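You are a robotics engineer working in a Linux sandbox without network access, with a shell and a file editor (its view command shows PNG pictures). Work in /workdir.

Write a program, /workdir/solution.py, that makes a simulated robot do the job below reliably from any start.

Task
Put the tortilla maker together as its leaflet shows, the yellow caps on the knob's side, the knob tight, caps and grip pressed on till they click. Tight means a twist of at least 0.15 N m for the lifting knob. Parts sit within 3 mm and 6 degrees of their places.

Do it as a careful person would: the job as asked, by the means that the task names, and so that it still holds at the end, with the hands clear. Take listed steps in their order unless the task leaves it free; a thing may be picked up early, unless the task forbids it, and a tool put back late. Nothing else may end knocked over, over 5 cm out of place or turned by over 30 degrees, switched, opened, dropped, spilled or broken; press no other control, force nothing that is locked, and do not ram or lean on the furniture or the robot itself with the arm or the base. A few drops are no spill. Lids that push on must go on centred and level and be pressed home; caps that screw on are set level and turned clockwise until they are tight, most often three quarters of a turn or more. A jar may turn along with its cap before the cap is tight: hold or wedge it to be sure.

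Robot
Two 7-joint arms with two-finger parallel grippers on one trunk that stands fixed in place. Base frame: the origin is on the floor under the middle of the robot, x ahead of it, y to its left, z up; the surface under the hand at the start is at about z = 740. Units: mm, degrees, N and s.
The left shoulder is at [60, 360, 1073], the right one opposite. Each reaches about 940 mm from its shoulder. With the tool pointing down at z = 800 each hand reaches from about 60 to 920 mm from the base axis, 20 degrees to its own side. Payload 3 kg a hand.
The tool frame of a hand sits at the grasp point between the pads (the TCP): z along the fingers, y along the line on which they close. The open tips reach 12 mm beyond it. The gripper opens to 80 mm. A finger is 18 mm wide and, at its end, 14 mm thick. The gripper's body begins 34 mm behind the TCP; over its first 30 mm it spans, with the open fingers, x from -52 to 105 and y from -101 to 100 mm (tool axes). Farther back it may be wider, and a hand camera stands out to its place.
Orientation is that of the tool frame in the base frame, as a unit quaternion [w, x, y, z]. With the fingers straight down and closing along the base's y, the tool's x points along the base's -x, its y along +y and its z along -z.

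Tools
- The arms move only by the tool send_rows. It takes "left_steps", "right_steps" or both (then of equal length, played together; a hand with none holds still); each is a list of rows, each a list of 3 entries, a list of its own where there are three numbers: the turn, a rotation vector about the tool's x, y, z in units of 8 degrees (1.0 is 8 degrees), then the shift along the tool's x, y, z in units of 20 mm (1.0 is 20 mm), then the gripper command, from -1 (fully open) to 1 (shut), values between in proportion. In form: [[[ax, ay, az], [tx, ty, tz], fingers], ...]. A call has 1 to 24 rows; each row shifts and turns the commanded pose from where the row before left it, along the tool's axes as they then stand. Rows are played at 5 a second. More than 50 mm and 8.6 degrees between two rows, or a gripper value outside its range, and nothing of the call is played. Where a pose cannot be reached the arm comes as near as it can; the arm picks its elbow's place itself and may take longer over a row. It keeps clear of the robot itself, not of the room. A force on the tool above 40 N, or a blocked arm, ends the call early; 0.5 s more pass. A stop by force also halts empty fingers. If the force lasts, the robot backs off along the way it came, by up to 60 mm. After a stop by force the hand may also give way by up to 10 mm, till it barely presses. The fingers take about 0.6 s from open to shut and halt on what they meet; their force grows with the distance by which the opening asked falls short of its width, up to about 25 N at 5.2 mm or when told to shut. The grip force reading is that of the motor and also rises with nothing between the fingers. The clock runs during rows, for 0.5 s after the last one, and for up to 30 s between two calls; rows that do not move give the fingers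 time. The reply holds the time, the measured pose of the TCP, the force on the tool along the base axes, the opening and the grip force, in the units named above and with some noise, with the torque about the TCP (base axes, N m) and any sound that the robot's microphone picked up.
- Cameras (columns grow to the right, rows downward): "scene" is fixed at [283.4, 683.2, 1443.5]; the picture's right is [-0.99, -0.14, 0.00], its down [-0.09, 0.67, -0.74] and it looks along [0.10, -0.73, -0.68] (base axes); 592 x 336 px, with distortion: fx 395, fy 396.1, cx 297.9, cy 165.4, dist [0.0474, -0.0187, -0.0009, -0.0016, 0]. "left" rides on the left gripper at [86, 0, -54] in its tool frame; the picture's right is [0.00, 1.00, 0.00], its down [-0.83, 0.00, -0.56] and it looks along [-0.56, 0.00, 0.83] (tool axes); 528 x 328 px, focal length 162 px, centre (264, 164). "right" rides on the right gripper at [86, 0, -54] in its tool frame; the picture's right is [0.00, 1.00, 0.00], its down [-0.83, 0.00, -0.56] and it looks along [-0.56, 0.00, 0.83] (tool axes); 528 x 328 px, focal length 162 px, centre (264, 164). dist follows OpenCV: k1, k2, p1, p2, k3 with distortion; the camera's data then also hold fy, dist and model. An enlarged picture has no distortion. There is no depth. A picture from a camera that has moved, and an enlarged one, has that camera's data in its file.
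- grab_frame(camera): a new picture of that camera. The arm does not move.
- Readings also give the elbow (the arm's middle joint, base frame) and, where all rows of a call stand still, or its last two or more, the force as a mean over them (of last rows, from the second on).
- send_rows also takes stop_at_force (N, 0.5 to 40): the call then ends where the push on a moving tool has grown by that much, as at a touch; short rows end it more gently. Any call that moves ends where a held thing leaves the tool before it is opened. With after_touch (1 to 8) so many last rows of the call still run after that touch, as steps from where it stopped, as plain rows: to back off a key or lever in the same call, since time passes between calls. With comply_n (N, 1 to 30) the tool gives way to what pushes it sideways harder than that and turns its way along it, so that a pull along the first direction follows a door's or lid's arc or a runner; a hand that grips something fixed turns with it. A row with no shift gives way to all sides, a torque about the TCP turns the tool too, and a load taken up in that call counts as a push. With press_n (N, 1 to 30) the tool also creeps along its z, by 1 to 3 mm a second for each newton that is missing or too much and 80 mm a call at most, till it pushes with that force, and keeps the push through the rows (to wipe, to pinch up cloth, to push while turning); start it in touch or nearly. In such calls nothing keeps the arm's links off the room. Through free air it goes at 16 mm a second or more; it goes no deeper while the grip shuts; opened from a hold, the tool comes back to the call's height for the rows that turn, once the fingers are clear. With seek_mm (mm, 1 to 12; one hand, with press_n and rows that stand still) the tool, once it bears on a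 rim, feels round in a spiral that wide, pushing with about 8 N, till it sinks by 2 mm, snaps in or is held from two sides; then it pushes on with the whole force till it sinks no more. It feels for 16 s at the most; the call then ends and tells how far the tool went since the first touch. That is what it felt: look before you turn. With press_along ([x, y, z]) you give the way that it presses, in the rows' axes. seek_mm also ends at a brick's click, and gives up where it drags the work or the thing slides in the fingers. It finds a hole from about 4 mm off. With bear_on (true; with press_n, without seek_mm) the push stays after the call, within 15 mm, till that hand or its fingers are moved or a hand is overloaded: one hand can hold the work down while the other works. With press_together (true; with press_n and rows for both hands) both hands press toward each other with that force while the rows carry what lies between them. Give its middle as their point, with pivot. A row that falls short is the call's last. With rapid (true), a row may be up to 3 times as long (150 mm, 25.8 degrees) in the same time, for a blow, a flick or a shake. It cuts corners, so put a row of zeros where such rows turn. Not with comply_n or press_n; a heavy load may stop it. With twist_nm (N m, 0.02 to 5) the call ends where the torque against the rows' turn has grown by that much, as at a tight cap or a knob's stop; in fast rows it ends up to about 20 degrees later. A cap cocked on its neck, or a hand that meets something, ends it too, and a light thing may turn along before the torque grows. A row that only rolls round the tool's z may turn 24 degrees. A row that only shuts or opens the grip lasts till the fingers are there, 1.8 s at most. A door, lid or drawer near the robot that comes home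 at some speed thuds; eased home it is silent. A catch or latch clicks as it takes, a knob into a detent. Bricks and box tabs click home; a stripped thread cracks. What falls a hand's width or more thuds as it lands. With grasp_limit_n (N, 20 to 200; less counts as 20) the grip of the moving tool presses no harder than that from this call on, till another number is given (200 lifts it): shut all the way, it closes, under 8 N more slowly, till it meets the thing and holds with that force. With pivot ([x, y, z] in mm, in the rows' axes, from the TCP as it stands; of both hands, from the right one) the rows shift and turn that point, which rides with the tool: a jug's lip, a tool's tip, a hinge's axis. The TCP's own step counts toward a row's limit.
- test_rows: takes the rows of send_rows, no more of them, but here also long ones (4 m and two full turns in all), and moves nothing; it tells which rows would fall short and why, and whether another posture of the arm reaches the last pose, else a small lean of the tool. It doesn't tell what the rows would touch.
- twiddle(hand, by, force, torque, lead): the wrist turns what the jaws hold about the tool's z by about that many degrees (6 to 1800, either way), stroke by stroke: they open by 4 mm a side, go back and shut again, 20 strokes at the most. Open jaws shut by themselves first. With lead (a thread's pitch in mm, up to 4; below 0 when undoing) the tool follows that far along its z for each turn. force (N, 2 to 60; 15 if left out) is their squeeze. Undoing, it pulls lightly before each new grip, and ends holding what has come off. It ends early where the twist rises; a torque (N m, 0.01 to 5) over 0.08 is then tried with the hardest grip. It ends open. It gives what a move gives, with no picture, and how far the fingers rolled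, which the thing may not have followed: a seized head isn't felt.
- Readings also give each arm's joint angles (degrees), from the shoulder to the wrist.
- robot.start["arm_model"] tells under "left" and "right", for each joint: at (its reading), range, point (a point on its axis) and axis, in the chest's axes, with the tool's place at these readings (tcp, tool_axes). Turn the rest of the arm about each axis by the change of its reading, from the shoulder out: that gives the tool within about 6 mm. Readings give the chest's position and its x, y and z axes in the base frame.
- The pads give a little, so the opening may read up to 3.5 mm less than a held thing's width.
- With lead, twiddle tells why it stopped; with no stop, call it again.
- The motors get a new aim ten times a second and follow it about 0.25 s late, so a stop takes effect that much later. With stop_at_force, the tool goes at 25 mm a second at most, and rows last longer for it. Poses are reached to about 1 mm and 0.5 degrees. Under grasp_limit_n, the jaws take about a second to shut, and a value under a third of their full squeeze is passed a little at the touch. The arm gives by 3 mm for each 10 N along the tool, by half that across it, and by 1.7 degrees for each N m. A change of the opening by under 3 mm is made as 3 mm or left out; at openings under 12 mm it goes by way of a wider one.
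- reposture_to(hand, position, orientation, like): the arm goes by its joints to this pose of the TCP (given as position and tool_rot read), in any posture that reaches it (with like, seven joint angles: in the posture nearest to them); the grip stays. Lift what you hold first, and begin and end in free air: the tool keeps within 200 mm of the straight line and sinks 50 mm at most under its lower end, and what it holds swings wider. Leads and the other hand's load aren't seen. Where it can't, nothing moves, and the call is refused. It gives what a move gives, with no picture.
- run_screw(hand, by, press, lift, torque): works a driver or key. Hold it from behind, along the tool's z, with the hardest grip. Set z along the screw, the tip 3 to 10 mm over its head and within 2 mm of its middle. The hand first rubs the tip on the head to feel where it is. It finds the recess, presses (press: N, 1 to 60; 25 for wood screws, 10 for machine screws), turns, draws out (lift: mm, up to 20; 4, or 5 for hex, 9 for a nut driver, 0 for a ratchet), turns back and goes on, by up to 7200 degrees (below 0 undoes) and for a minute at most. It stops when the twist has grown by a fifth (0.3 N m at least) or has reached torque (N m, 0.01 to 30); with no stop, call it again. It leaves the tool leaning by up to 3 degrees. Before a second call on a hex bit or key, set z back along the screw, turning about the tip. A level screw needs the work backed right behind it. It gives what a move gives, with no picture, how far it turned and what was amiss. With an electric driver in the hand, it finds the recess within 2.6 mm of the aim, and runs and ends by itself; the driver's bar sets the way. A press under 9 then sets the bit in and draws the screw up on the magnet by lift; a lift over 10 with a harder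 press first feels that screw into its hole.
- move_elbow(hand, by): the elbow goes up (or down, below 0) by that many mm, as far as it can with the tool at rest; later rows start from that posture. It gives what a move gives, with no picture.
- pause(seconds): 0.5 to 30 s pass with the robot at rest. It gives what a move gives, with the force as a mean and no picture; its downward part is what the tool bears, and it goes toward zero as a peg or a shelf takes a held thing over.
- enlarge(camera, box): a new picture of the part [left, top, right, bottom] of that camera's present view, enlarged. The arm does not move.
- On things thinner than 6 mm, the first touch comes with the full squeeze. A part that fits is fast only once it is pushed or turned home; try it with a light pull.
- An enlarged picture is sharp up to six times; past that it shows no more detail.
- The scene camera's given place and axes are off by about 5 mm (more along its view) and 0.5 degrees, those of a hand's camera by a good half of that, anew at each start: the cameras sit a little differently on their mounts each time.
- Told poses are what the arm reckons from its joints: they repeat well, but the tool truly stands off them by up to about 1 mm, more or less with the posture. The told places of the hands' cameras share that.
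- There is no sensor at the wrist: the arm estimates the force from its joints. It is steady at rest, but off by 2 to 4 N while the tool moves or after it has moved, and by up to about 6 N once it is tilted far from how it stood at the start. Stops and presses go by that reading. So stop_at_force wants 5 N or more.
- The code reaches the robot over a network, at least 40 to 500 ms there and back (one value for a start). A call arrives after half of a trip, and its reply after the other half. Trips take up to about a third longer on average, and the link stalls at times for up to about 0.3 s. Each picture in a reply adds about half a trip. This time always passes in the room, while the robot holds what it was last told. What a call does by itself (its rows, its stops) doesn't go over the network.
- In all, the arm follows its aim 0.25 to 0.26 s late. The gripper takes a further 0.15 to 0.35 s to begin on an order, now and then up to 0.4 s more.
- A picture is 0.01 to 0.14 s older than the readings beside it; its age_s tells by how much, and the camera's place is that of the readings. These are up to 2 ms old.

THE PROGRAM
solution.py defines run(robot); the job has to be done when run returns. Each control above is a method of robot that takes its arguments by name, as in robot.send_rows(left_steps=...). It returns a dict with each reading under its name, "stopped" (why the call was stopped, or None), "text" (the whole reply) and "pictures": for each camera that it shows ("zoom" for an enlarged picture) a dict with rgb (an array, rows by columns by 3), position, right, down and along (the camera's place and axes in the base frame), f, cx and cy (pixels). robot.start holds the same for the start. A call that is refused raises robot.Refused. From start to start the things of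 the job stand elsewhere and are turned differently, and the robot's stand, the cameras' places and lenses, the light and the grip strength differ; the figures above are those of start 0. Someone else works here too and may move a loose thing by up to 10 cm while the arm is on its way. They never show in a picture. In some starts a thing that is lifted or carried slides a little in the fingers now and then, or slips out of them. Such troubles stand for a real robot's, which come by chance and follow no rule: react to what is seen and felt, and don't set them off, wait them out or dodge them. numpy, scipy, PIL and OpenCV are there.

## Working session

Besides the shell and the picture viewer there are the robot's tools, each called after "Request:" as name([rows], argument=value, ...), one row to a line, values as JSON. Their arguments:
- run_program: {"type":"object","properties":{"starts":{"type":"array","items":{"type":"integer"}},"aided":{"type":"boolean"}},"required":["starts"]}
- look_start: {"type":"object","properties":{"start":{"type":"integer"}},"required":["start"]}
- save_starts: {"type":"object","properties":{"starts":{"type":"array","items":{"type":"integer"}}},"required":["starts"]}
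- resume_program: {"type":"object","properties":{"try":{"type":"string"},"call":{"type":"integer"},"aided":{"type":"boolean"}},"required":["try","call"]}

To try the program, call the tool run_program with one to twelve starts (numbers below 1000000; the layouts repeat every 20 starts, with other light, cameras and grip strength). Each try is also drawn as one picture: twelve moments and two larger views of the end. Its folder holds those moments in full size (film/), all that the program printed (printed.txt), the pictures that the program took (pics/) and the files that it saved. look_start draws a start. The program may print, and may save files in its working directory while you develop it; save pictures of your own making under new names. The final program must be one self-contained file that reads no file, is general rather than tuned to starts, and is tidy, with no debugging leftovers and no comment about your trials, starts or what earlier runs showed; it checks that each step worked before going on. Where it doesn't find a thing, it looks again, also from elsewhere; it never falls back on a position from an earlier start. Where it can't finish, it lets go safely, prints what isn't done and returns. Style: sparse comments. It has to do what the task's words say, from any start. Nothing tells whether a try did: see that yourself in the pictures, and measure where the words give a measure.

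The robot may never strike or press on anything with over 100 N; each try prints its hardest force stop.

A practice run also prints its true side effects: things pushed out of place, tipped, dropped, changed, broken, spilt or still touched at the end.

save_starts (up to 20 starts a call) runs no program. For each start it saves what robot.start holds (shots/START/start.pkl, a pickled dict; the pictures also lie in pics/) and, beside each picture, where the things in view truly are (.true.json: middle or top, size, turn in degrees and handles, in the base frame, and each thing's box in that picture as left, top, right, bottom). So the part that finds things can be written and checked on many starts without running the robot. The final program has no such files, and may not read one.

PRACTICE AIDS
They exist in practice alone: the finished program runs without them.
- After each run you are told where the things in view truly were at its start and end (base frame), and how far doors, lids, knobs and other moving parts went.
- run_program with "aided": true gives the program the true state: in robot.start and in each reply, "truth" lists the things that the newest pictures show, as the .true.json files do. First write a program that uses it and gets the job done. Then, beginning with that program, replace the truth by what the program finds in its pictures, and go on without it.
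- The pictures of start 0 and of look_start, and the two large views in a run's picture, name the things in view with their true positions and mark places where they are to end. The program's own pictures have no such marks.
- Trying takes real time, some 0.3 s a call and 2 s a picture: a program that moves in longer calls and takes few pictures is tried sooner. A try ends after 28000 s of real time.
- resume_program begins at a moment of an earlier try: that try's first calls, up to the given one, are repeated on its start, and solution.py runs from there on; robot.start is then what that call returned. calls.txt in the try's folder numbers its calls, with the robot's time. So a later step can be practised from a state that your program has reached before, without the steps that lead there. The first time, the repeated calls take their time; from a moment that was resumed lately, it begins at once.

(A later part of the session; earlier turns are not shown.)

Request:
run_program(starts=[270,271,272,273,274,275,276,277,278,279,285,286])

```text
start 270: the program ran to its end; ended at 1171 s after 906 calls; force stops 0; side effects: none; picture: runs/067_start270/film.png
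truly, at the start (base frame, mm): tortilla maker base middle [530.0, -171.0, 752.0], turned -94.0 degrees; press liner middle [620.0, -393.0, 751.0], turned 101.0 degrees; short press post middle [323.0, 11.0, 773.0], turned 37.0 degrees; short press post middle [322.0, 80.0, 773.0], turned 176.0 degrees; tall press post middle [328.0, -145.0, 785.0], turned -91.0 degrees; tall press post middle [347.0, -98.0, 785.0], turned -8.0 degrees; pressing plate middle [571.0, 45.0, 762.0], turned -81.0 degrees; press lever middle [574.0, 209.0, 751.0], turned -87.0 degrees; hinge pin middle [407.0, -352.0, 755.0], turned -1.0 degrees; hinge pin middle [447.0, -353.0, 755.0], turned -1.0 degrees; lifting knob middle [410.0, -549.0, 754.0], turned 168.0 degrees; pin cap middle [403.0, -443.0, 755.0], turned -2.0 degrees; pin cap middle [443.0, -444.0, 755.0], turned -2.0 degrees; lever grip middle [487.0, -393.0, 759.0], turned -2.0 degrees; post holder middle [380.0, 47.0, 750.0], turned -90.0 degrees; pin rest middle [448.0, -392.0, 747.0], turned -92.0 degrees
truly, at the end (base frame, mm): tortilla maker base middle [530.0, -170.0, 752.0], turned -94.0 degrees; press liner middle [529.0, -184.0, 771.0], turned -94.0 degrees; short press post middle [631.0, -203.0, 781.0], turned 86.0 degrees; short press post middle [634.0, -151.0, 781.0], turned -94.0 degrees; tall press post middle [429.0, -138.0, 793.0], turned -94.0 degrees; tall press post middle [425.0, -190.0, 793.0], turned -94.0 degrees; pressing plate middle [545.0, -172.0, 786.0], turned -94.0 degrees; press lever middle [545.0, -171.0, 820.0], turned -94.0 degrees; hinge pin middle [632.0, -174.0, 796.0], turned -4.0 degrees; hinge pin middle [427.0, -161.0, 820.0], turned -4.0 degrees; lifting knob middle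 [475.0, -222.0, 798.0], turned -75.0 degrees; pin cap middle [424.0, -209.0, 820.0], turned -4.0 degrees; pin cap middle [629.0, -223.0, 796.0], turned -4.0 degrees; lever grip middle [684.0, -180.0, 820.0], turned 86.0 degrees; red tape gun middle [505.0, 417.0, 769.0], turned 5.0 degrees
truly, parts that move: brown carton right bottom flap turns from 90 (shut) to 0 (open) degrees: -0 at the start, -0 to -0 on the way, -0 at the end; brown carton right wall turns from 90 (shut) to 0 (open) degrees: 2 at the start, 2 to 2 on the way, 2 at the end

start 271: the program ran to its end; ended at 1026 s after 896 calls; force stops 0; side effects: none; picture: runs/067_start271/film.png
truly, at the start (base frame, mm): tortilla maker base middle [550.0, -62.0, 752.0], turned -91.0 degrees; press liner middle [642.0, -289.0, 751.0], turned -91.0 degrees; short press post middle [385.0, -214.0, 773.0], turned 25.0 degrees; short press post middle [389.0, -147.0, 773.0], turned 31.0 degrees; tall press post middle [368.0, 217.0, 785.0], turned -119.0 degrees; tall press post middle [388.0, 302.0, 785.0], turned -149.0 degrees; pressing plate middle [634.0, 138.0, 762.0], turned -91.0 degrees; press lever middle [664.0, 275.0, 751.0], turned -79.0 degrees; hinge pin middle [436.0, -300.0, 755.0], turned 0.0 degrees; hinge pin middle [476.0, -301.0, 755.0], turned 0.0 degrees; lifting knob middle [371.0, -386.0, 754.0], turned -142.0 degrees; pin cap middle [433.0, -391.0, 755.0], turned -1.0 degrees; pin cap middle [473.0, -391.0, 755.0], turned -1.0 degrees; lever grip middle [516.0, -340.0, 759.0], turned -1.0 degrees; pin rest middle [477.0, -339.0, 747.0], turned -91.0 degrees; post holder middle [430.0, 147.0, 750.0], turned -90.0 degrees
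truly, at the end (base frame, mm): tortilla maker base middle [550.0, -62.0, 752.0], turned -91.0 degrees; press liner middle [550.0, -77.0, 771.0], turned -91.0 degrees; short press post middle [652.0, -90.0, 781.0], turned 88.0 degrees; short press post middle [653.0, -38.0, 781.0], turned 89.0 degrees; tall press post middle [446.0, -87.0, 793.0], turned 89.0 degrees; tall press post middle [447.0, -35.0, 793.0], turned 89.0 degrees; pressing plate middle [565.0, -63.0, 786.0], turned -92.0 degrees; press lever middle [565.0, -63.0, 820.0], turned -91.0 degrees; hinge pin middle [652.0, -62.0, 797.0], turned -178.0 degrees; hinge pin middle [447.0, -58.0, 820.0], turned -1.0 degrees; lifting knob middle [497.0, -116.0, 798.0], turned -147.0 degrees; pin cap middle [446.0, -107.0, 820.0], turned -1.0 degrees; pin cap middle [652.0, -110.0, 797.0], turned -5.0 degrees; lever grip middle [705.0, -65.0, 820.0], turned 89.0 degrees
Setback with the first tall post: the tall post slipped out of the fingers.

start 272: the program ran to its end; ended at 1382 s after 1115 calls; force stops 0; side effects: none; picture: runs/067_start272/film.png
truly, at the start (base frame, mm): tortilla maker base middle [714.0, -121.0, 752.0], turned -101.0 degrees; press liner middle [733.0, -350.0, 751.0], turned -68.0 degrees; short press post middle [526.0, -25.0, 773.0], turned -130.0 degrees; short press post middle [659.0, 305.0, 773.0], turned -150.0 degrees; tall press post middle [595.0, 26.0, 785.0], turned 140.0 degrees; tall press post middle [512.0, 264.0, 755.0], turned 1.0 degrees; pressing plate middle [762.0, 123.0, 762.0], turned -92.0 degrees; press lever middle [748.0, 237.0, 751.0], turned -90.0 degrees; hinge pin middle [516.0, -313.0, 755.0], turned 0.0 degrees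; hinge pin middle [556.0, -313.0, 755.0], turned 0.0 degrees; lifting knob middle [891.0, -438.0, 754.0], turned 46.0 degrees; pin cap middle [514.0, -403.0, 755.0], turned -1.0 degrees; pin cap middle [554.0, -404.0, 755.0], turned -1.0 degrees; lever grip middle [597.0, -352.0, 759.0], turned -1.0 degrees; post holder middle [535.0, 104.0, 750.0], turned -87.0 degrees; pin rest middle [558.0, -352.0, 747.0], turned -91.0 degrees
truly, at the end (base frame, mm): tortilla maker base middle [635.0, -119.0, 752.0], turned -103.0 degrees; press liner middle [633.0, -133.0, 771.0], turned -103.0 degrees; short press post middle [730.0, -167.0, 781.0], turned -103.0 degrees; short press post middle [741.0, -116.0, 781.0], turned 78.0 degrees; tall press post middle [529.0, -122.0, 793.0], turned 78.0 degrees; tall press post middle [541.0, -71.0, 793.0], turned 77.0 degrees; pressing plate middle [651.0, -123.0, 786.0], turned -103.0 degrees; press lever middle [650.0, -122.0, 820.0], turned -103.0 degrees; hinge pin middle [736.0, -138.0, 796.0], turned -13.0 degrees; hinge pin middle [535.0, -93.0, 820.0], turned -13.0 degrees; lifting knob middle [574.0, -162.0, 798.0], turned -147.0 degrees; pin cap middle [525.0, -141.0, 820.0], turned -13.0 degrees; pin cap middle [726.0, -186.0, 796.0], turned -13.0 degrees; lever grip middle [786.0, -153.0, 820.0], turned 77.0 degrees
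truly, parts that move: brown carton right bottom flap turns from 90 (shut) to 0 (open) degrees: -0 at the start, -0 to -0 on the way, -0 at the end
Setback with the second tall post: the tall post slipped out of the fingers.
Setback with the plate's pin: the left arm did not arrive (stopped in row 1 (left hand): the force on the tool changed by as much as was asked; the commanded pose now lies on the row's line, as far along as the tool got).
Setback with the knob: the knob does not lie as it did.

start 273: the program ran to its end; ended at 2066 s after 1511 calls; force stops 0; side effects: none; picture: runs/067_start273/film.png
truly, at the start (base frame, mm): tortilla maker base middle [570.0, -109.0, 752.0], turned -86.0 degrees; press liner middle [672.0, -357.0, 751.0], turned -173.0 degrees; short press post middle [396.0, -201.0, 773.0], turned 90.0 degrees; short press post middle [363.0, 20.0, 773.0], turned 53.0 degrees; tall press post middle [370.0, 88.0, 785.0], turned 15.0 degrees; tall press post middle [454.0, 257.0, 785.0], turned 114.0 degrees; pressing plate middle [643.0, 108.0, 762.0], turned -90.0 degrees; press lever middle [635.0, 269.0, 751.0], turned -102.0 degrees; hinge pin middle [420.0, -311.0, 755.0], turned 4.0 degrees; hinge pin middle [460.0, -308.0, 755.0], turned 4.0 degrees; lifting knob middle [472.0, -515.0, 754.0], turned 169.0 degrees; pin cap middle [425.0, -401.0, 755.0], turned 4.0 degrees; pin cap middle [465.0, -399.0, 755.0], turned 4.0 degrees; lever grip middle [503.0, -344.0, 759.0], turned 4.0 degrees; post holder middle [430.0, 97.0, 750.0], turned -90.0 degrees; pin rest middle [464.0, -347.0, 747.0], turned -86.0 degrees
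truly, at the end (base frame, mm): tortilla maker base middle [579.0, -138.0, 752.0], turned -71.0 degrees; press liner middle [583.0, -152.0, 771.0], turned -71.0 degrees; short press post middle [684.0, -130.0, 781.0], turned 109.0 degrees; short press post middle [668.0, -80.0, 781.0], turned -71.0 degrees; tall press post middle [473.0, -147.0, 793.0], turned 109.0 degrees; tall press post middle [490.0, -197.0, 793.0], turned 109.0 degrees; pressing plate middle [593.0, -133.0, 786.0], turned -71.0 degrees; press lever middle [594.0, -133.0, 820.0], turned -71.0 degrees; hinge pin middle [480.0, -170.0, 820.0], turned 19.0 degrees; hinge pin middle [675.0, -103.0, 796.0], turned 19.0 degrees; lifting knob middle [548.0, -207.0, 798.0], turned -59.0 degrees; pin cap middle [496.0, -216.0, 820.0], turned 19.0 degrees; pin cap middle [691.0, -149.0, 796.0], turned 19.0 degrees; lever grip middle [726.0, -88.0, 820.0], turned -71.0 degrees
truly, parts that move: brown carton right wall turns from 90 (shut) to 0 (open) degrees: 2 at the start, 2 to 2 on the way, 2 at the end; brown carton right bottom flap turns from 90 (shut) to 0 (open) degrees: -0 at the start, -0 to -0 on the way, -0 at the end
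Setback with the second short post: the short post slipped out of the fingers.
Setback with the second short post: no way to bring the short post to its place.
Setback with the second short post: no way to bring the short post to its place.
Setback with the second short post: no way to bring the short post to its place.
Setback with the second short post: no way to bring the short post to its place.
Setback with the plate's pin: the pin does not lie as it did.
Setback with the lever's pin: the fingers missed the pin.
Setback with the second cap: the cap does not lie as it did.
Setback with the grip: the grip does not lie as it did.
Setback with the grip: the grip slipped out of the fingers.

start 274: the program ran to its end; ended at 1107 s after 989 calls; force stops 0; side effects: none; picture: runs/067_start274/film.png
truly, at the start (base frame, mm): tortilla maker base middle [548.0, -140.0, 752.0], turned -89.0 degrees; press liner middle [698.0, -350.0, 751.0], turned -93.0 degrees; short press post middle [382.0, 64.0, 773.0], turned 56.0 degrees; short press post middle [345.0, 170.0, 773.0], turned 23.0 degrees; tall press post middle [466.0, -16.0, 785.0], turned -41.0 degrees; tall press post middle [377.0, -171.0, 785.0], turned 113.0 degrees; pressing plate middle [604.0, 88.0, 762.0], turned -92.0 degrees; press lever middle [602.0, 286.0, 751.0], turned -116.0 degrees; hinge pin middle [388.0, -342.0, 755.0], turned -4.0 degrees; hinge pin middle [427.0, -345.0, 755.0], turned -4.0 degrees; lifting knob middle [485.0, -533.0, 754.0], turned 45.0 degrees; pin cap middle [379.0, -432.0, 755.0], turned -4.0 degrees; pin cap middle [419.0, -435.0, 755.0], turned -4.0 degrees; lever grip middle [466.0, -387.0, 759.0], turned -4.0 degrees; pin rest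 middle [427.0, -384.0, 747.0], turned -94.0 degrees; post holder middle [430.0, 97.0, 750.0], turned -90.0 degrees
truly, at the end (base frame, mm): tortilla maker base middle [548.0, -146.0, 752.0], turned -91.0 degrees; press liner middle [548.0, -160.0, 771.0], turned -92.0 degrees; short press post middle [650.0, -175.0, 781.0], turned 89.0 degrees; short press post middle [651.0, -123.0, 781.0], turned 89.0 degrees; tall press post middle [445.0, -118.0, 793.0], turned -92.0 degrees; tall press post middle [444.0, -170.0, 793.0], turned 89.0 degrees; pressing plate middle [562.0, -147.0, 786.0], turned -92.0 degrees; press lever middle [563.0, -146.0, 820.0], turned -92.0 degrees; hinge pin middle [650.0, -146.0, 797.0], turned -179.0 degrees; hinge pin middle [445.0, -141.0, 820.0], turned 178.0 degrees; lifting knob middle [495.0, -200.0, 798.0], turned 163.0 degrees; pin cap middle [443.0, -189.0, 820.0], turned 178.0 degrees; pin cap middle [649.0, -195.0, 797.0], turned -4.0 degrees; lever grip middle [703.0, -150.0, 820.0], turned 88.0 degrees

start 275: the program ran to its end; ended at 1223 s after 993 calls; force stops 0; side effects: none; picture: runs/067_start275/film.png
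truly, at the start (base frame, mm): tortilla maker base middle [667.0, -90.0, 752.0], turned -89.0 degrees; press liner middle [731.0, -293.0, 751.0], turned -77.0 degrees; short press post middle [456.0, 80.0, 773.0], turned -67.0 degrees; short press post middle [586.0, 269.0, 773.0], turned -79.0 degrees; tall press post middle [473.0, -84.0, 785.0], turned 171.0 degrees; tall press post middle [488.0, -15.0, 785.0], turned -4.0 degrees; pressing plate middle [740.0, 118.0, 762.0], turned -99.0 degrees; press lever middle [792.0, 301.0, 751.0], turned -83.0 degrees; hinge pin middle [479.0, -281.0, 755.0], turned 12.0 degrees; hinge pin middle [518.0, -273.0, 755.0], turned 12.0 degrees; lifting knob middle [668.0, -440.0, 754.0], turned -163.0 degrees; pin cap middle [495.0, -370.0, 755.0], turned 11.0 degrees; pin cap middle [535.0, -362.0, 755.0], turned 11.0 degrees; lever grip middle [566.0, -303.0, 759.0], turned 11.0 degrees; post holder middle [530.0, 147.0, 750.0], turned -90.0 degrees; pin rest middle [528.0, -310.0, 747.0], turned -79.0 degrees
truly, at the end (base frame, mm): tortilla maker base middle [640.0, -93.0, 752.0], turned -87.0 degrees; press liner middle [641.0, -107.0, 771.0], turned -87.0 degrees; short press post middle [741.0, -63.0, 781.0], turned -87.0 degrees; short press post middle [744.0, -115.0, 781.0], turned 93.0 degrees; tall press post middle [536.0, -72.0, 793.0], turned 92.0 degrees; tall press post middle [538.0, -124.0, 793.0], turned -87.0 degrees; pressing plate middle [656.0, -93.0, 786.0], turned -88.0 degrees; press lever middle [655.0, -93.0, 820.0], turned -88.0 degrees; hinge pin middle [743.0, -86.0, 797.0], turned 1.0 degrees; hinge pin middle [537.0, -95.0, 820.0], turned 3.0 degrees; lifting knob middle [592.0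, -151.0, 798.0], turned -82.0 degrees; pin cap middle [539.0, -144.0, 820.0], turned 3.0 degrees; pin cap middle [745.0, -134.0, 797.0], turned 0.0 degrees; lever grip middle [795.0, -87.0, 820.0], turned 92.0 degrees
Setback with the lever: something has been moved.

start 276: the program ran to its end; ended at 1513 s after 1280 calls; force stops 0; side effects: none; picture: runs/067_start276/film.png
truly, at the start (base frame, mm): tortilla maker base middle [670.0, -78.0, 752.0], turned -90.0 degrees; press liner middle [734.0, -387.0, 751.0], turned -175.0 degrees; short press post middle [612.0, 78.0, 750.0], turned 17.0 degrees; short press post middle [475.0, 46.0, 773.0], turned 124.0 degrees; tall press post middle [491.0, 162.0, 785.0], turned 133.0 degrees; tall press post middle [510.0, -48.0, 785.0], turned 100.0 degrees; pressing plate middle [754.0, 117.0, 762.0], turned -89.0 degrees; press lever middle [769.0, 304.0, 751.0], turned -115.0 degrees; hinge pin middle [517.0, -250.0, 755.0], turned 4.0 degrees; hinge pin middle [557.0, -247.0, 755.0], turned 4.0 degrees; lifting knob middle [475.0, -481.0, 754.0], turned 32.0 degrees; pin cap middle [522.0, -340.0, 755.0], turned 4.0 degrees; pin cap middle [562.0, -337.0, 755.0], turned 4.0 degrees; lever grip middle [601.0, -283.0, 759.0], turned 4.0 degrees; pin rest middle [562.0, -285.0, 747.0], turned -86.0 degrees; post holder middle [552.0, 133.0, 750.0], turned -88.0 degrees
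truly, at the end (base frame, mm): tortilla maker base middle [634.0, -85.0, 752.0], turned -90.0 degrees; press liner middle [634.0, -100.0, 771.0], turned -90.0 degrees; short press post middle [736.0, -112.0, 781.0], turned 90.0 degrees; short press post middle [737.0, -60.0, 781.0], turned 90.0 degrees; tall press post middle [531.0, -58.0, 793.0], turned 89.0 degrees; tall press post middle [531.0, -111.0, 793.0], turned -90.0 degrees; pressing plate middle [649.0, -85.0, 786.0], turned -90.0 degrees; press lever middle [649.0, -85.0, 820.0], turned -90.0 degrees; hinge pin middle [736.0, -83.0, 796.0], turned 0.0 degrees; hinge pin middle [531.0, -81.0, 820.0], turned -1.0 degrees; lifting knob middle [583.0, -139.0, 798.0], turned 131.0 degrees; pin cap middle [531.0, -130.0, 820.0], turned 0.0 degrees; pin cap middle [736.0, -132.0, 796.0], turned 0.0 degrees; lever grip middle [789.0, -85.0, 820.0], turned 90.0 degrees
Setback with the second tall post: the tall post slipped out of the fingers.
Setback with the plate: the plate does not go between the posts.
Setback with the lever: the lever slipped out of the fingers.
Setback with the lever's pin: the pin slipped out of the fingers.
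Setback with the lever's pin: a place is out of the right arm's reach.

start 277: the program ran to its end; ended at 1606 s after 1181 calls; force stops 0; side effects: none; picture: runs/067_start277/film.png
truly, at the start (base frame, mm): tortilla maker base middle [396.0, -76.0, 752.0], turned -95.0 degrees; press liner middle [536.0, -383.0, 751.0], turned -105.0 degrees; short press post middle [579.0, -72.0, 773.0], turned -95.0 degrees; short press post middle [205.0, 260.0, 773.0], turned -98.0 degrees; tall press post middle [217.0, 41.0, 785.0], turned -59.0 degrees; tall press post middle [601.0, 356.0, 785.0], turned -47.0 degrees; pressing plate middle [497.0, 154.0, 762.0], turned -98.0 degrees; press lever middle [331.0, 324.0, 751.0], turned -89.0 degrees; hinge pin middle [293.0, -265.0, 755.0], turned -7.0 degrees; hinge pin middle [333.0, -270.0, 755.0], turned -7.0 degrees; lifting knob middle [230.0, -164.0, 754.0], turned 155.0 degrees; pin cap middle [281.0, -355.0, 755.0], turned -7.0 degrees; pin cap middle [321.0, -360.0, 755.0], turned -7.0 degrees; lever grip middle [369.0, -313.0, 759.0], turned -7.0 degrees; tortilla maker leaflet middle [743.0, -33.0, 873.0], turned -89.0 degrees; pin rest middle [330.0, -309.0, 747.0], turned -97.0 degrees
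truly, at the end (base frame, mm): tortilla maker base middle [395.0, -78.0, 752.0], turned -94.0 degrees; press liner middle [395.0, -92.0, 771.0], turned -94.0 degrees; short press post middle [500.0, -59.0, 781.0], turned 86.0 degrees; short press post middle [496.0, -110.0, 781.0], turned 86.0 degrees; tall press post middle [294.0, -45.0, 793.0], turned 86.0 degrees; tall press post middle [291.0, -97.0, 793.0], turned -94.0 degrees; pressing plate middle [410.0, -79.0, 786.0], turned -94.0 degrees; press lever middle [411.0, -78.0, 820.0], turned -94.0 degrees; hinge pin middle [293.0, -68.0, 820.0], turned -4.0 degrees; hinge pin middle [498.0, -82.0, 796.0], turned 177.0 degrees; lifting knob middle [341.0, -129.0, 798.0], turned -18.0 degrees; pin cap middle [495.0, -130.0, 797.0], turned -4.0 degrees; pin cap middle [290.0, -117.0, 820.0], turned 175.0 degrees; lever grip middle [550.0, -88.0, 820.0], turned 86.0 degrees
Setback with the second short post: the fingers missed the short post.
Setback with the first tall post: the tall post slipped out of the fingers.
Setback with the lever: the lever slipped out of the fingers.

start 278: the program ran to its end; ended at 1816 s after 1451 calls; force stops 0; side effects: none; picture: runs/067_start278/film.png
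truly, at the start (base frame, mm): tortilla maker base middle [631.0, -56.0, 752.0], turned 92.0 degrees; press liner middle [741.0, -256.0, 751.0], turned -82.0 degrees; short press post middle [465.0, 102.0, 773.0], turned -131.0 degrees; short press post middle [775.0, 356.0, 773.0], turned 178.0 degrees; tall press post middle [807.0, -115.0, 785.0], turned -144.0 degrees; tall press post middle [472.0, 225.0, 785.0], turned 157.0 degrees; pressing plate middle [691.0, 166.0, 762.0], turned -94.0 degrees; press lever middle [699.0, 287.0, 751.0], turned -90.0 degrees; hinge pin middle [515.0, -246.0, 755.0], turned 9.0 degrees; hinge pin middle [555.0, -240.0, 755.0], turned 9.0 degrees; lifting knob middle [686.0, -414.0, 754.0], turned -32.0 degrees; pin cap middle [527.0, -335.0, 755.0], turned 8.0 degrees; pin cap middle [567.0, -330.0, 755.0], turned 8.0 degrees; lever grip middle [601.0, -272.0, 759.0], turned 8.0 degrees; post holder middle [530.0, 147.0, 750.0], turned -90.0 degrees; pin rest middle [563.0, -278.0, 747.0], turned -82.0 degrees
truly, at the end (base frame, mm): tortilla maker base middle [630.0, -56.0, 752.0], turned 92.0 degrees; press liner middle [629.0, -43.0, 771.0], turned 92.0 degrees; short press post middle [526.0, -34.0, 781.0], turned -87.0 degrees; short press post middle [528.0, -86.0, 781.0], turned 92.0 degrees; tall press post middle [734.0, -78.0, 793.0], turned -88.0 degrees; tall press post middle [732.0, -26.0, 793.0], turned 92.0 degrees; pressing plate middle [614.0, -57.0, 786.0], turned 92.0 degrees; press lever middle [615.0, -56.0, 820.0], turned 92.0 degrees; hinge pin middle [527.0, -63.0, 796.0], turned -178.0 degrees; hinge pin middle [733.0, -55.0, 820.0], turned 2.0 degrees; lifting knob middle [678.0, 0.0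, 798.0], turned 77.0 degrees; pin cap middle [526.0, -14.0, 796.0], turned -178.0 degrees; pin cap middle [731.0, -7.0, 820.0], turned -178.0 degrees; lever grip middle [475.0, -62.0, 820.0], turned 92.0 degrees
Setback with the plate: the plate slipped out of the fingers.
Setback with the second cap: the cap slipped out of the fingers.
Setback with the second cap: the cap does not lie as it did.
Setback with the second cap: the cap slipped out of the fingers.
Setback with the second cap: the cap does not lie as it did.
Setback with the second cap: no free way for the left arm.

start 279: the program ran to its end; ended at 1086 s after 960 calls; force stops 0; side effects: none; picture: runs/067_start279/film.png
truly, at the start (base frame, mm): tortilla maker base middle [469.0, -113.0, 752.0], turned -92.0 degrees; press liner middle [649.0, -465.0, 751.0], turned -51.0 degrees; short press post middle [283.0, -45.0, 773.0], turned 99.0 degrees; short press post middle [516.0, 310.0, 773.0], turned -111.0 degrees; tall press post middle [297.0, -90.0, 785.0], turned -144.0 degrees; tall press post middle [502.0, 356.0, 785.0], turned 180.0 degrees; pressing plate middle [527.0, 113.0, 762.0], turned -82.0 degrees; press lever middle [508.0, 240.0, 751.0], turned -89.0 degrees; hinge pin middle [304.0, -316.0, 755.0], turned 3.0 degrees; hinge pin middle [344.0, -315.0, 755.0], turned 3.0 degrees; lifting knob middle [380.0, -533.0, 754.0], turned -107.0 degrees; pin cap middle [307.0, -407.0, 755.0], turned 2.0 degrees; pin cap middle [347.0, -405.0, 755.0], turned 2.0 degrees; lever grip middle [387.0, -351.0, 759.0], turned 2.0 degrees; pin rest middle [348.0, -353.0, 747.0], turned -88.0 degrees; post holder middle [330.0, 97.0, 750.0], turned -90.0 degrees
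truly, at the end (base frame, mm): tortilla maker base middle [469.0, -113.0, 752.0], turned -91.0 degrees; press liner middle [469.0, -127.0, 771.0], turned -91.0 degrees; short press post middle [572.0, -90.0, 781.0], turned 89.0 degrees; short press post middle [571.0, -142.0, 781.0], turned -91.0 degrees; tall press post middle [367.0, -85.0, 793.0], turned -91.0 degrees; tall press post middle [366.0, -137.0, 793.0], turned -91.0 degrees; pressing plate middle [484.0, -114.0, 786.0], turned -91.0 degrees; press lever middle [484.0, -114.0, 820.0], turned -91.0 degrees; hinge pin middle [571.0, -113.0, 796.0], turned 179.0 degrees; hinge pin middle [366.0, -108.0, 820.0], turned 179.0 degrees; lifting knob middle [417.0, -168.0, 798.0], turned 16.0 degrees; pin cap middle [365.0, -156.0, 820.0], turned 179.0 degrees; pin cap middle [570.0, -162.0, 796.0], turned -2.0 degrees; lever grip middle [624.0, -117.0, 820.0], turned 89.0 degrees; red tape gun middle [455.0, 467.0, 769.0], turned 5.0 degrees
Setback with the knob: the knob slipped out of the fingers.

start 285: the program ran to its end; ended at 1996 s after 1487 calls; force stops 0; side effects: none; picture: runs/067_start285/film.png
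truly, at the start (base frame, mm): tortilla maker base middle [727.0, -55.0, 752.0], turned 90.0 degrees; press liner middle [755.0, -258.0, 751.0], turned 153.0 degrees; short press post middle [602.0, 132.0, 755.0], turned -98.0 degrees; short press post middle [484.0, -81.0, 773.0], turned -72.0 degrees; tall press post middle [537.0, -81.0, 785.0], turned -28.0 degrees; tall press post middle [621.0, 284.0, 785.0], turned 9.0 degrees; pressing plate middle [744.0, 137.0, 762.0], turned -87.0 degrees; press lever middle [796.0, 298.0, 751.0], turned -83.0 degrees; hinge pin middle [492.0, -253.0, 755.0], turned 12.0 degrees; hinge pin middle [531.0, -245.0, 755.0], turned 12.0 degrees; lifting knob middle [668.0, -405.0, 754.0], turned 125.0 degrees; pin cap middle [509.0, -342.0, 755.0], turned 12.0 degrees; pin cap middle [548.0, -333.0, 755.0], turned 12.0 degrees; lever grip middle [579.0, -274.0, 759.0], turned 12.0 degrees; pin rest middle [541.0, -282.0, 747.0], turned -78.0 degrees; post holder middle [523.0, 129.0, 750.0], turned -104.0 degrees
truly, at the end (base frame, mm): tortilla maker base middle [635.0, -54.0, 752.0], turned 92.0 degrees; press liner middle [636.0, -40.0, 771.0], turned 92.0 degrees; short press post middle [533.0, -83.0, 781.0], turned -88.0 degrees; short press post middle [531.0, -31.0, 781.0], turned 92.0 degrees; tall press post middle [739.0, -76.0, 793.0], turned -88.0 degrees; tall press post middle [737.0, -24.0, 793.0], turned -88.0 degrees; pressing plate middle [619.0, -55.0, 786.0], turned 92.0 degrees; press lever middle [620.0, -55.0, 820.0], turned 92.0 degrees; hinge pin middle [532.0, -60.0, 796.0], turned 2.0 degrees; hinge pin middle [738.0, -53.0, 820.0], turned 2.0 degrees; lifting knob middle [683.0, 2.0,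 798.0], turned 11.0 degrees; pin cap middle [531.0, -11.0, 796.0], turned -178.0 degrees; pin cap middle [736.0, -5.0, 820.0], turned -178.0 degrees; lever grip middle [480.0, -59.0, 820.0], turned 92.0 degrees
Setback with the second short post: the short post slipped out of the fingers.
Setback with the second short post: no way to bring the short post to its place.
Setback with the second short post: the short post slipped out of the fingers.
Setback with the second short post: the short post slipped out of the fingers.
Setback with the second short post: the short post slipped out of the fingers.
Setback with the first tall post: the tall post slipped out of the fingers.
Setback with the lever's pin: the pin slipped out of the fingers.

start 286: the program ran to its end; ended at 1614 s after 1187 calls; force stops 0; side effects: none; picture: runs/067_start286/film.png
truly, at the start (base frame, mm): tortilla maker base middle [509.0, -61.0, 752.0], turned 89.0 degrees; press liner middle [643.0, -316.0, 751.0], turned -93.0 degrees; short press post middle [429.0, 328.0, 773.0], turned -139.0 degrees; short press post middle [500.0, 248.0, 755.0], turned 94.0 degrees; tall press post middle [374.0, 133.0, 785.0], turned -174.0 degrees; tall press post middle [630.0, 349.0, 785.0], turned -38.0 degrees; pressing plate middle [621.0, 139.0, 762.0], turned -101.0 degrees; press lever middle [608.0, 281.0, 751.0], turned -86.0 degrees; hinge pin middle [410.0, -298.0, 755.0], turned -3.0 degrees; hinge pin middle [450.0, -300.0, 755.0], turned -3.0 degrees; lifting knob middle [721.0, -453.0, 754.0], turned 81.0 degrees; pin cap middle [404.0, -388.0, 755.0], turned -3.0 degrees; pin cap middle [444.0, -390.0, 755.0], turned -3.0 degrees; lever grip middle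 [489.0, -341.0, 759.0], turned -3.0 degrees; post holder middle [430.0, 147.0, 750.0], turned -90.0 degrees; pin rest middle [450.0, -339.0, 747.0], turned -93.0 degrees
truly, at the end (base frame, mm): tortilla maker base middle [509.0, -61.0, 752.0], turned 89.0 degrees; press liner middle [510.0, -47.0, 771.0], turned 89.0 degrees; short press post middle [407.0, -32.0, 781.0], turned -92.0 degrees; short press post middle [406.0, -85.0, 781.0], turned -91.0 degrees; tall press post middle [612.0, -88.0, 793.0], turned 89.0 degrees; tall press post middle [613.0, -36.0, 793.0], turned 89.0 degrees; pressing plate middle [493.0, -60.0, 786.0], turned 88.0 degrees; press lever middle [494.0, -59.0, 820.0], turned 89.0 degrees; hinge pin middle [612.0, -66.0, 820.0], turned -1.0 degrees; hinge pin middle [406.0, -63.0, 796.0], turned 0.0 degrees; lifting knob middle [560.0, -7.0, 798.0], turned -1.0 degrees; pin cap middle [404.0, -388.0, 755.0], turned -3.0 degrees; pin cap middle [405.0, -2.0, 773.0], turned -92.0 degrees; lever grip middle [489.0, -341.0, 759.0], turned -3.0 degrees
Setback with the second short post: the lever slipped out of the fingers.
Setback with the first cap: the left hand is caught (stopped in row 1 (right hand): the arm was blocked (hand on something outside); the commanded pose is now the measured one).
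Setback with the first cap: the left hand is caught (stopped in row 1 (left hand): the arm was blocked (arm near the other arm); the commanded pose is now the measured one).
Setback with the first cap: the left hand is caught (stopped in row 2 (left hand): the arm was blocked (arm near the other arm); the commanded pose is now the measured one).
Setback with the first cap: the left hand is caught (stopped in row 1 (left hand): the arm was blocked (arm near the other arm); the commanded pose is now the measured one).
Setback with the first cap: the left hand is caught (stopped in row 1 (left hand): the arm was blocked (arm near the other arm); the commanded pose is now the measured one).
Setback with the first cap: the left hand is caught (stopped in row 2 (left hand): the arm was blocked (arm near the other arm); the commanded pose is now the measured one).
Setback with the first cap: the left hand is caught (stopped in row 1 (left hand): the arm was blocked (arm near the other arm); the commanded pose is now the measured one).
Setback with the first cap: the left hand is caught (stopped in row 3 (left hand): the arm was blocked (arm near the other arm); the commanded pose is now the measured one).
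Setback with the first cap: the cap did not click.
Setback with the first cap: no way to bring the cap to its place.
Setback with the first cap: no way to bring the cap to its place.
Setback with the first cap: no way to bring the cap to its place.
Not done: the first cap, the second cap, the grip, straightening the lever.
```

```bash
cd /workdir && cat dev/score.py | head -30 && python3 dev/score.py <<'E'
270 530 -170 -94 529 -184 631 -203 634 -151 429 -138 425 -190 545 -172 545 -171 632 -174 427 -161 475 -222 424 -209 629 -223 684 -180
271 550 -62 -91 550 -77 652 -90 653 -38 446 -87 447 -35 565 -63 565 -63 652 -62 447 -58 497 -116 446 -107 652 -110 705 -65
272 635 -119 -103 633 -133 730 -167 741 -116 529 -122 541 -71 651 -123 650 -122 736 -138 535 -93 574 -162 525 -141 726 -186 786 -153
273 579 -138 -71 583 -152 684 -130 668 -80 473 -147 490 -197 593 -133 594 -133 480 -170 675 -103 548 -207 496 -216 691 -149 726 -88
274 548 -146 -91 548 -160 650 -175 651 -123 445 -118 444 -170 562 -147 563 -146 650 -146 445 -141 495 -200 443 -189 649 -195 703 -150
275 640 -93 -87 641 -107 741 -63 744 -115 536 -72 538 -124 656 -93 655 -93 743 -86 537 -95 592 -151 539 -144 745 -134 795 -87
276 634 -85 -90 634 -100 736 -112 737 -60 531 -58 531 -111 649 -85 649 -85 736 -83 531 -81 583 -139 531 -130 736 -132 789 -85
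277 395 -78 -94 395 -92 500 -59 496 -110 294 -45 291 -97 410 -79 411 -78 293 -68 498 -82 341 -129 495 -130 290 -117 550 -88
278 630 -56 92 629 -43 526 -34 528 -86 734 -78 732 -26 614 -57 615 -56 527 -63 733 -55 678 0 526 -14 731 -7 475 -62
279 469 -113 -91 469 -127 572 -90 571 -142 367 -85 366 -137 484 -114 484 -114 571 -113 366 -108 417 -168 365 -156 570 -162 624 -117
285 635 -54 92 636 -40 533 -83 531 -31 739 -76 737 -24 619 -55 620 -55 532 -60 738 -53 683 2 531 -11 736 -5 480 -59
E
grep -n "blocked\|left the tool" runs/067_start286/calls.txt | cut -c1-250 | head -30; head -5 runs/067_start286/calls.txt
```

```text
import sys,numpy as np
G=[[(14,0)],[(26,103),(-26,103)]]; G=[G[0],G[1],G[1]]+[[(26,-103),(-26,-103)]]*2+[[(0,15.5)]]*2+[[(-2.5,103),(-2.5,-103)]]*2+[[(55,-51)]]+[[(46,103),(46,-103)]]*2+[[(0,155)]]
N='liner sp sp tp tp plate lever pin pin knob cap cap grip'.split()
for l in sys.stdin:
    v=list(map(float,l.split())); s,bx,by,yaw=v[:4]; P=np.array(v[4:]).reshape(-1,2)-(bx,by)
    d=P[1]+P[2]-P[3]-P[4]; a=np.radians(np.clip((np.degrees(np.arctan2(d[1],d[0]))-90-yaw+180)%360-180,-.5,.5)+yaw)
    Q=P@np.array([[np.cos(a),-np.sin(a)],[np.sin(a),np.cos(a)]])
    e=[min(np.linalg.norm(q-g) for g in gs) for q,gs in zip(Q,G)]; k=int(np.argmax(e)); print(int(s),'worst',N[k],round(e[k],1))
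270 worst plate 1.1
271 worst pin 1.4
272 worst liner 1.1
273 worst sp 1.3
274 worst plate 1.6
275 worst knob 1.0
276 worst grip 1.1
277 worst lever 1.1
278 worst knob 1.3
279 worst knob 1.3
285 worst liner 1.5
1 1.7 s reposture_to
2 1.9 s enlarge
3 2.8 s enlarge
4 3.0 s enlarge
5 4.6 s send_rows
```

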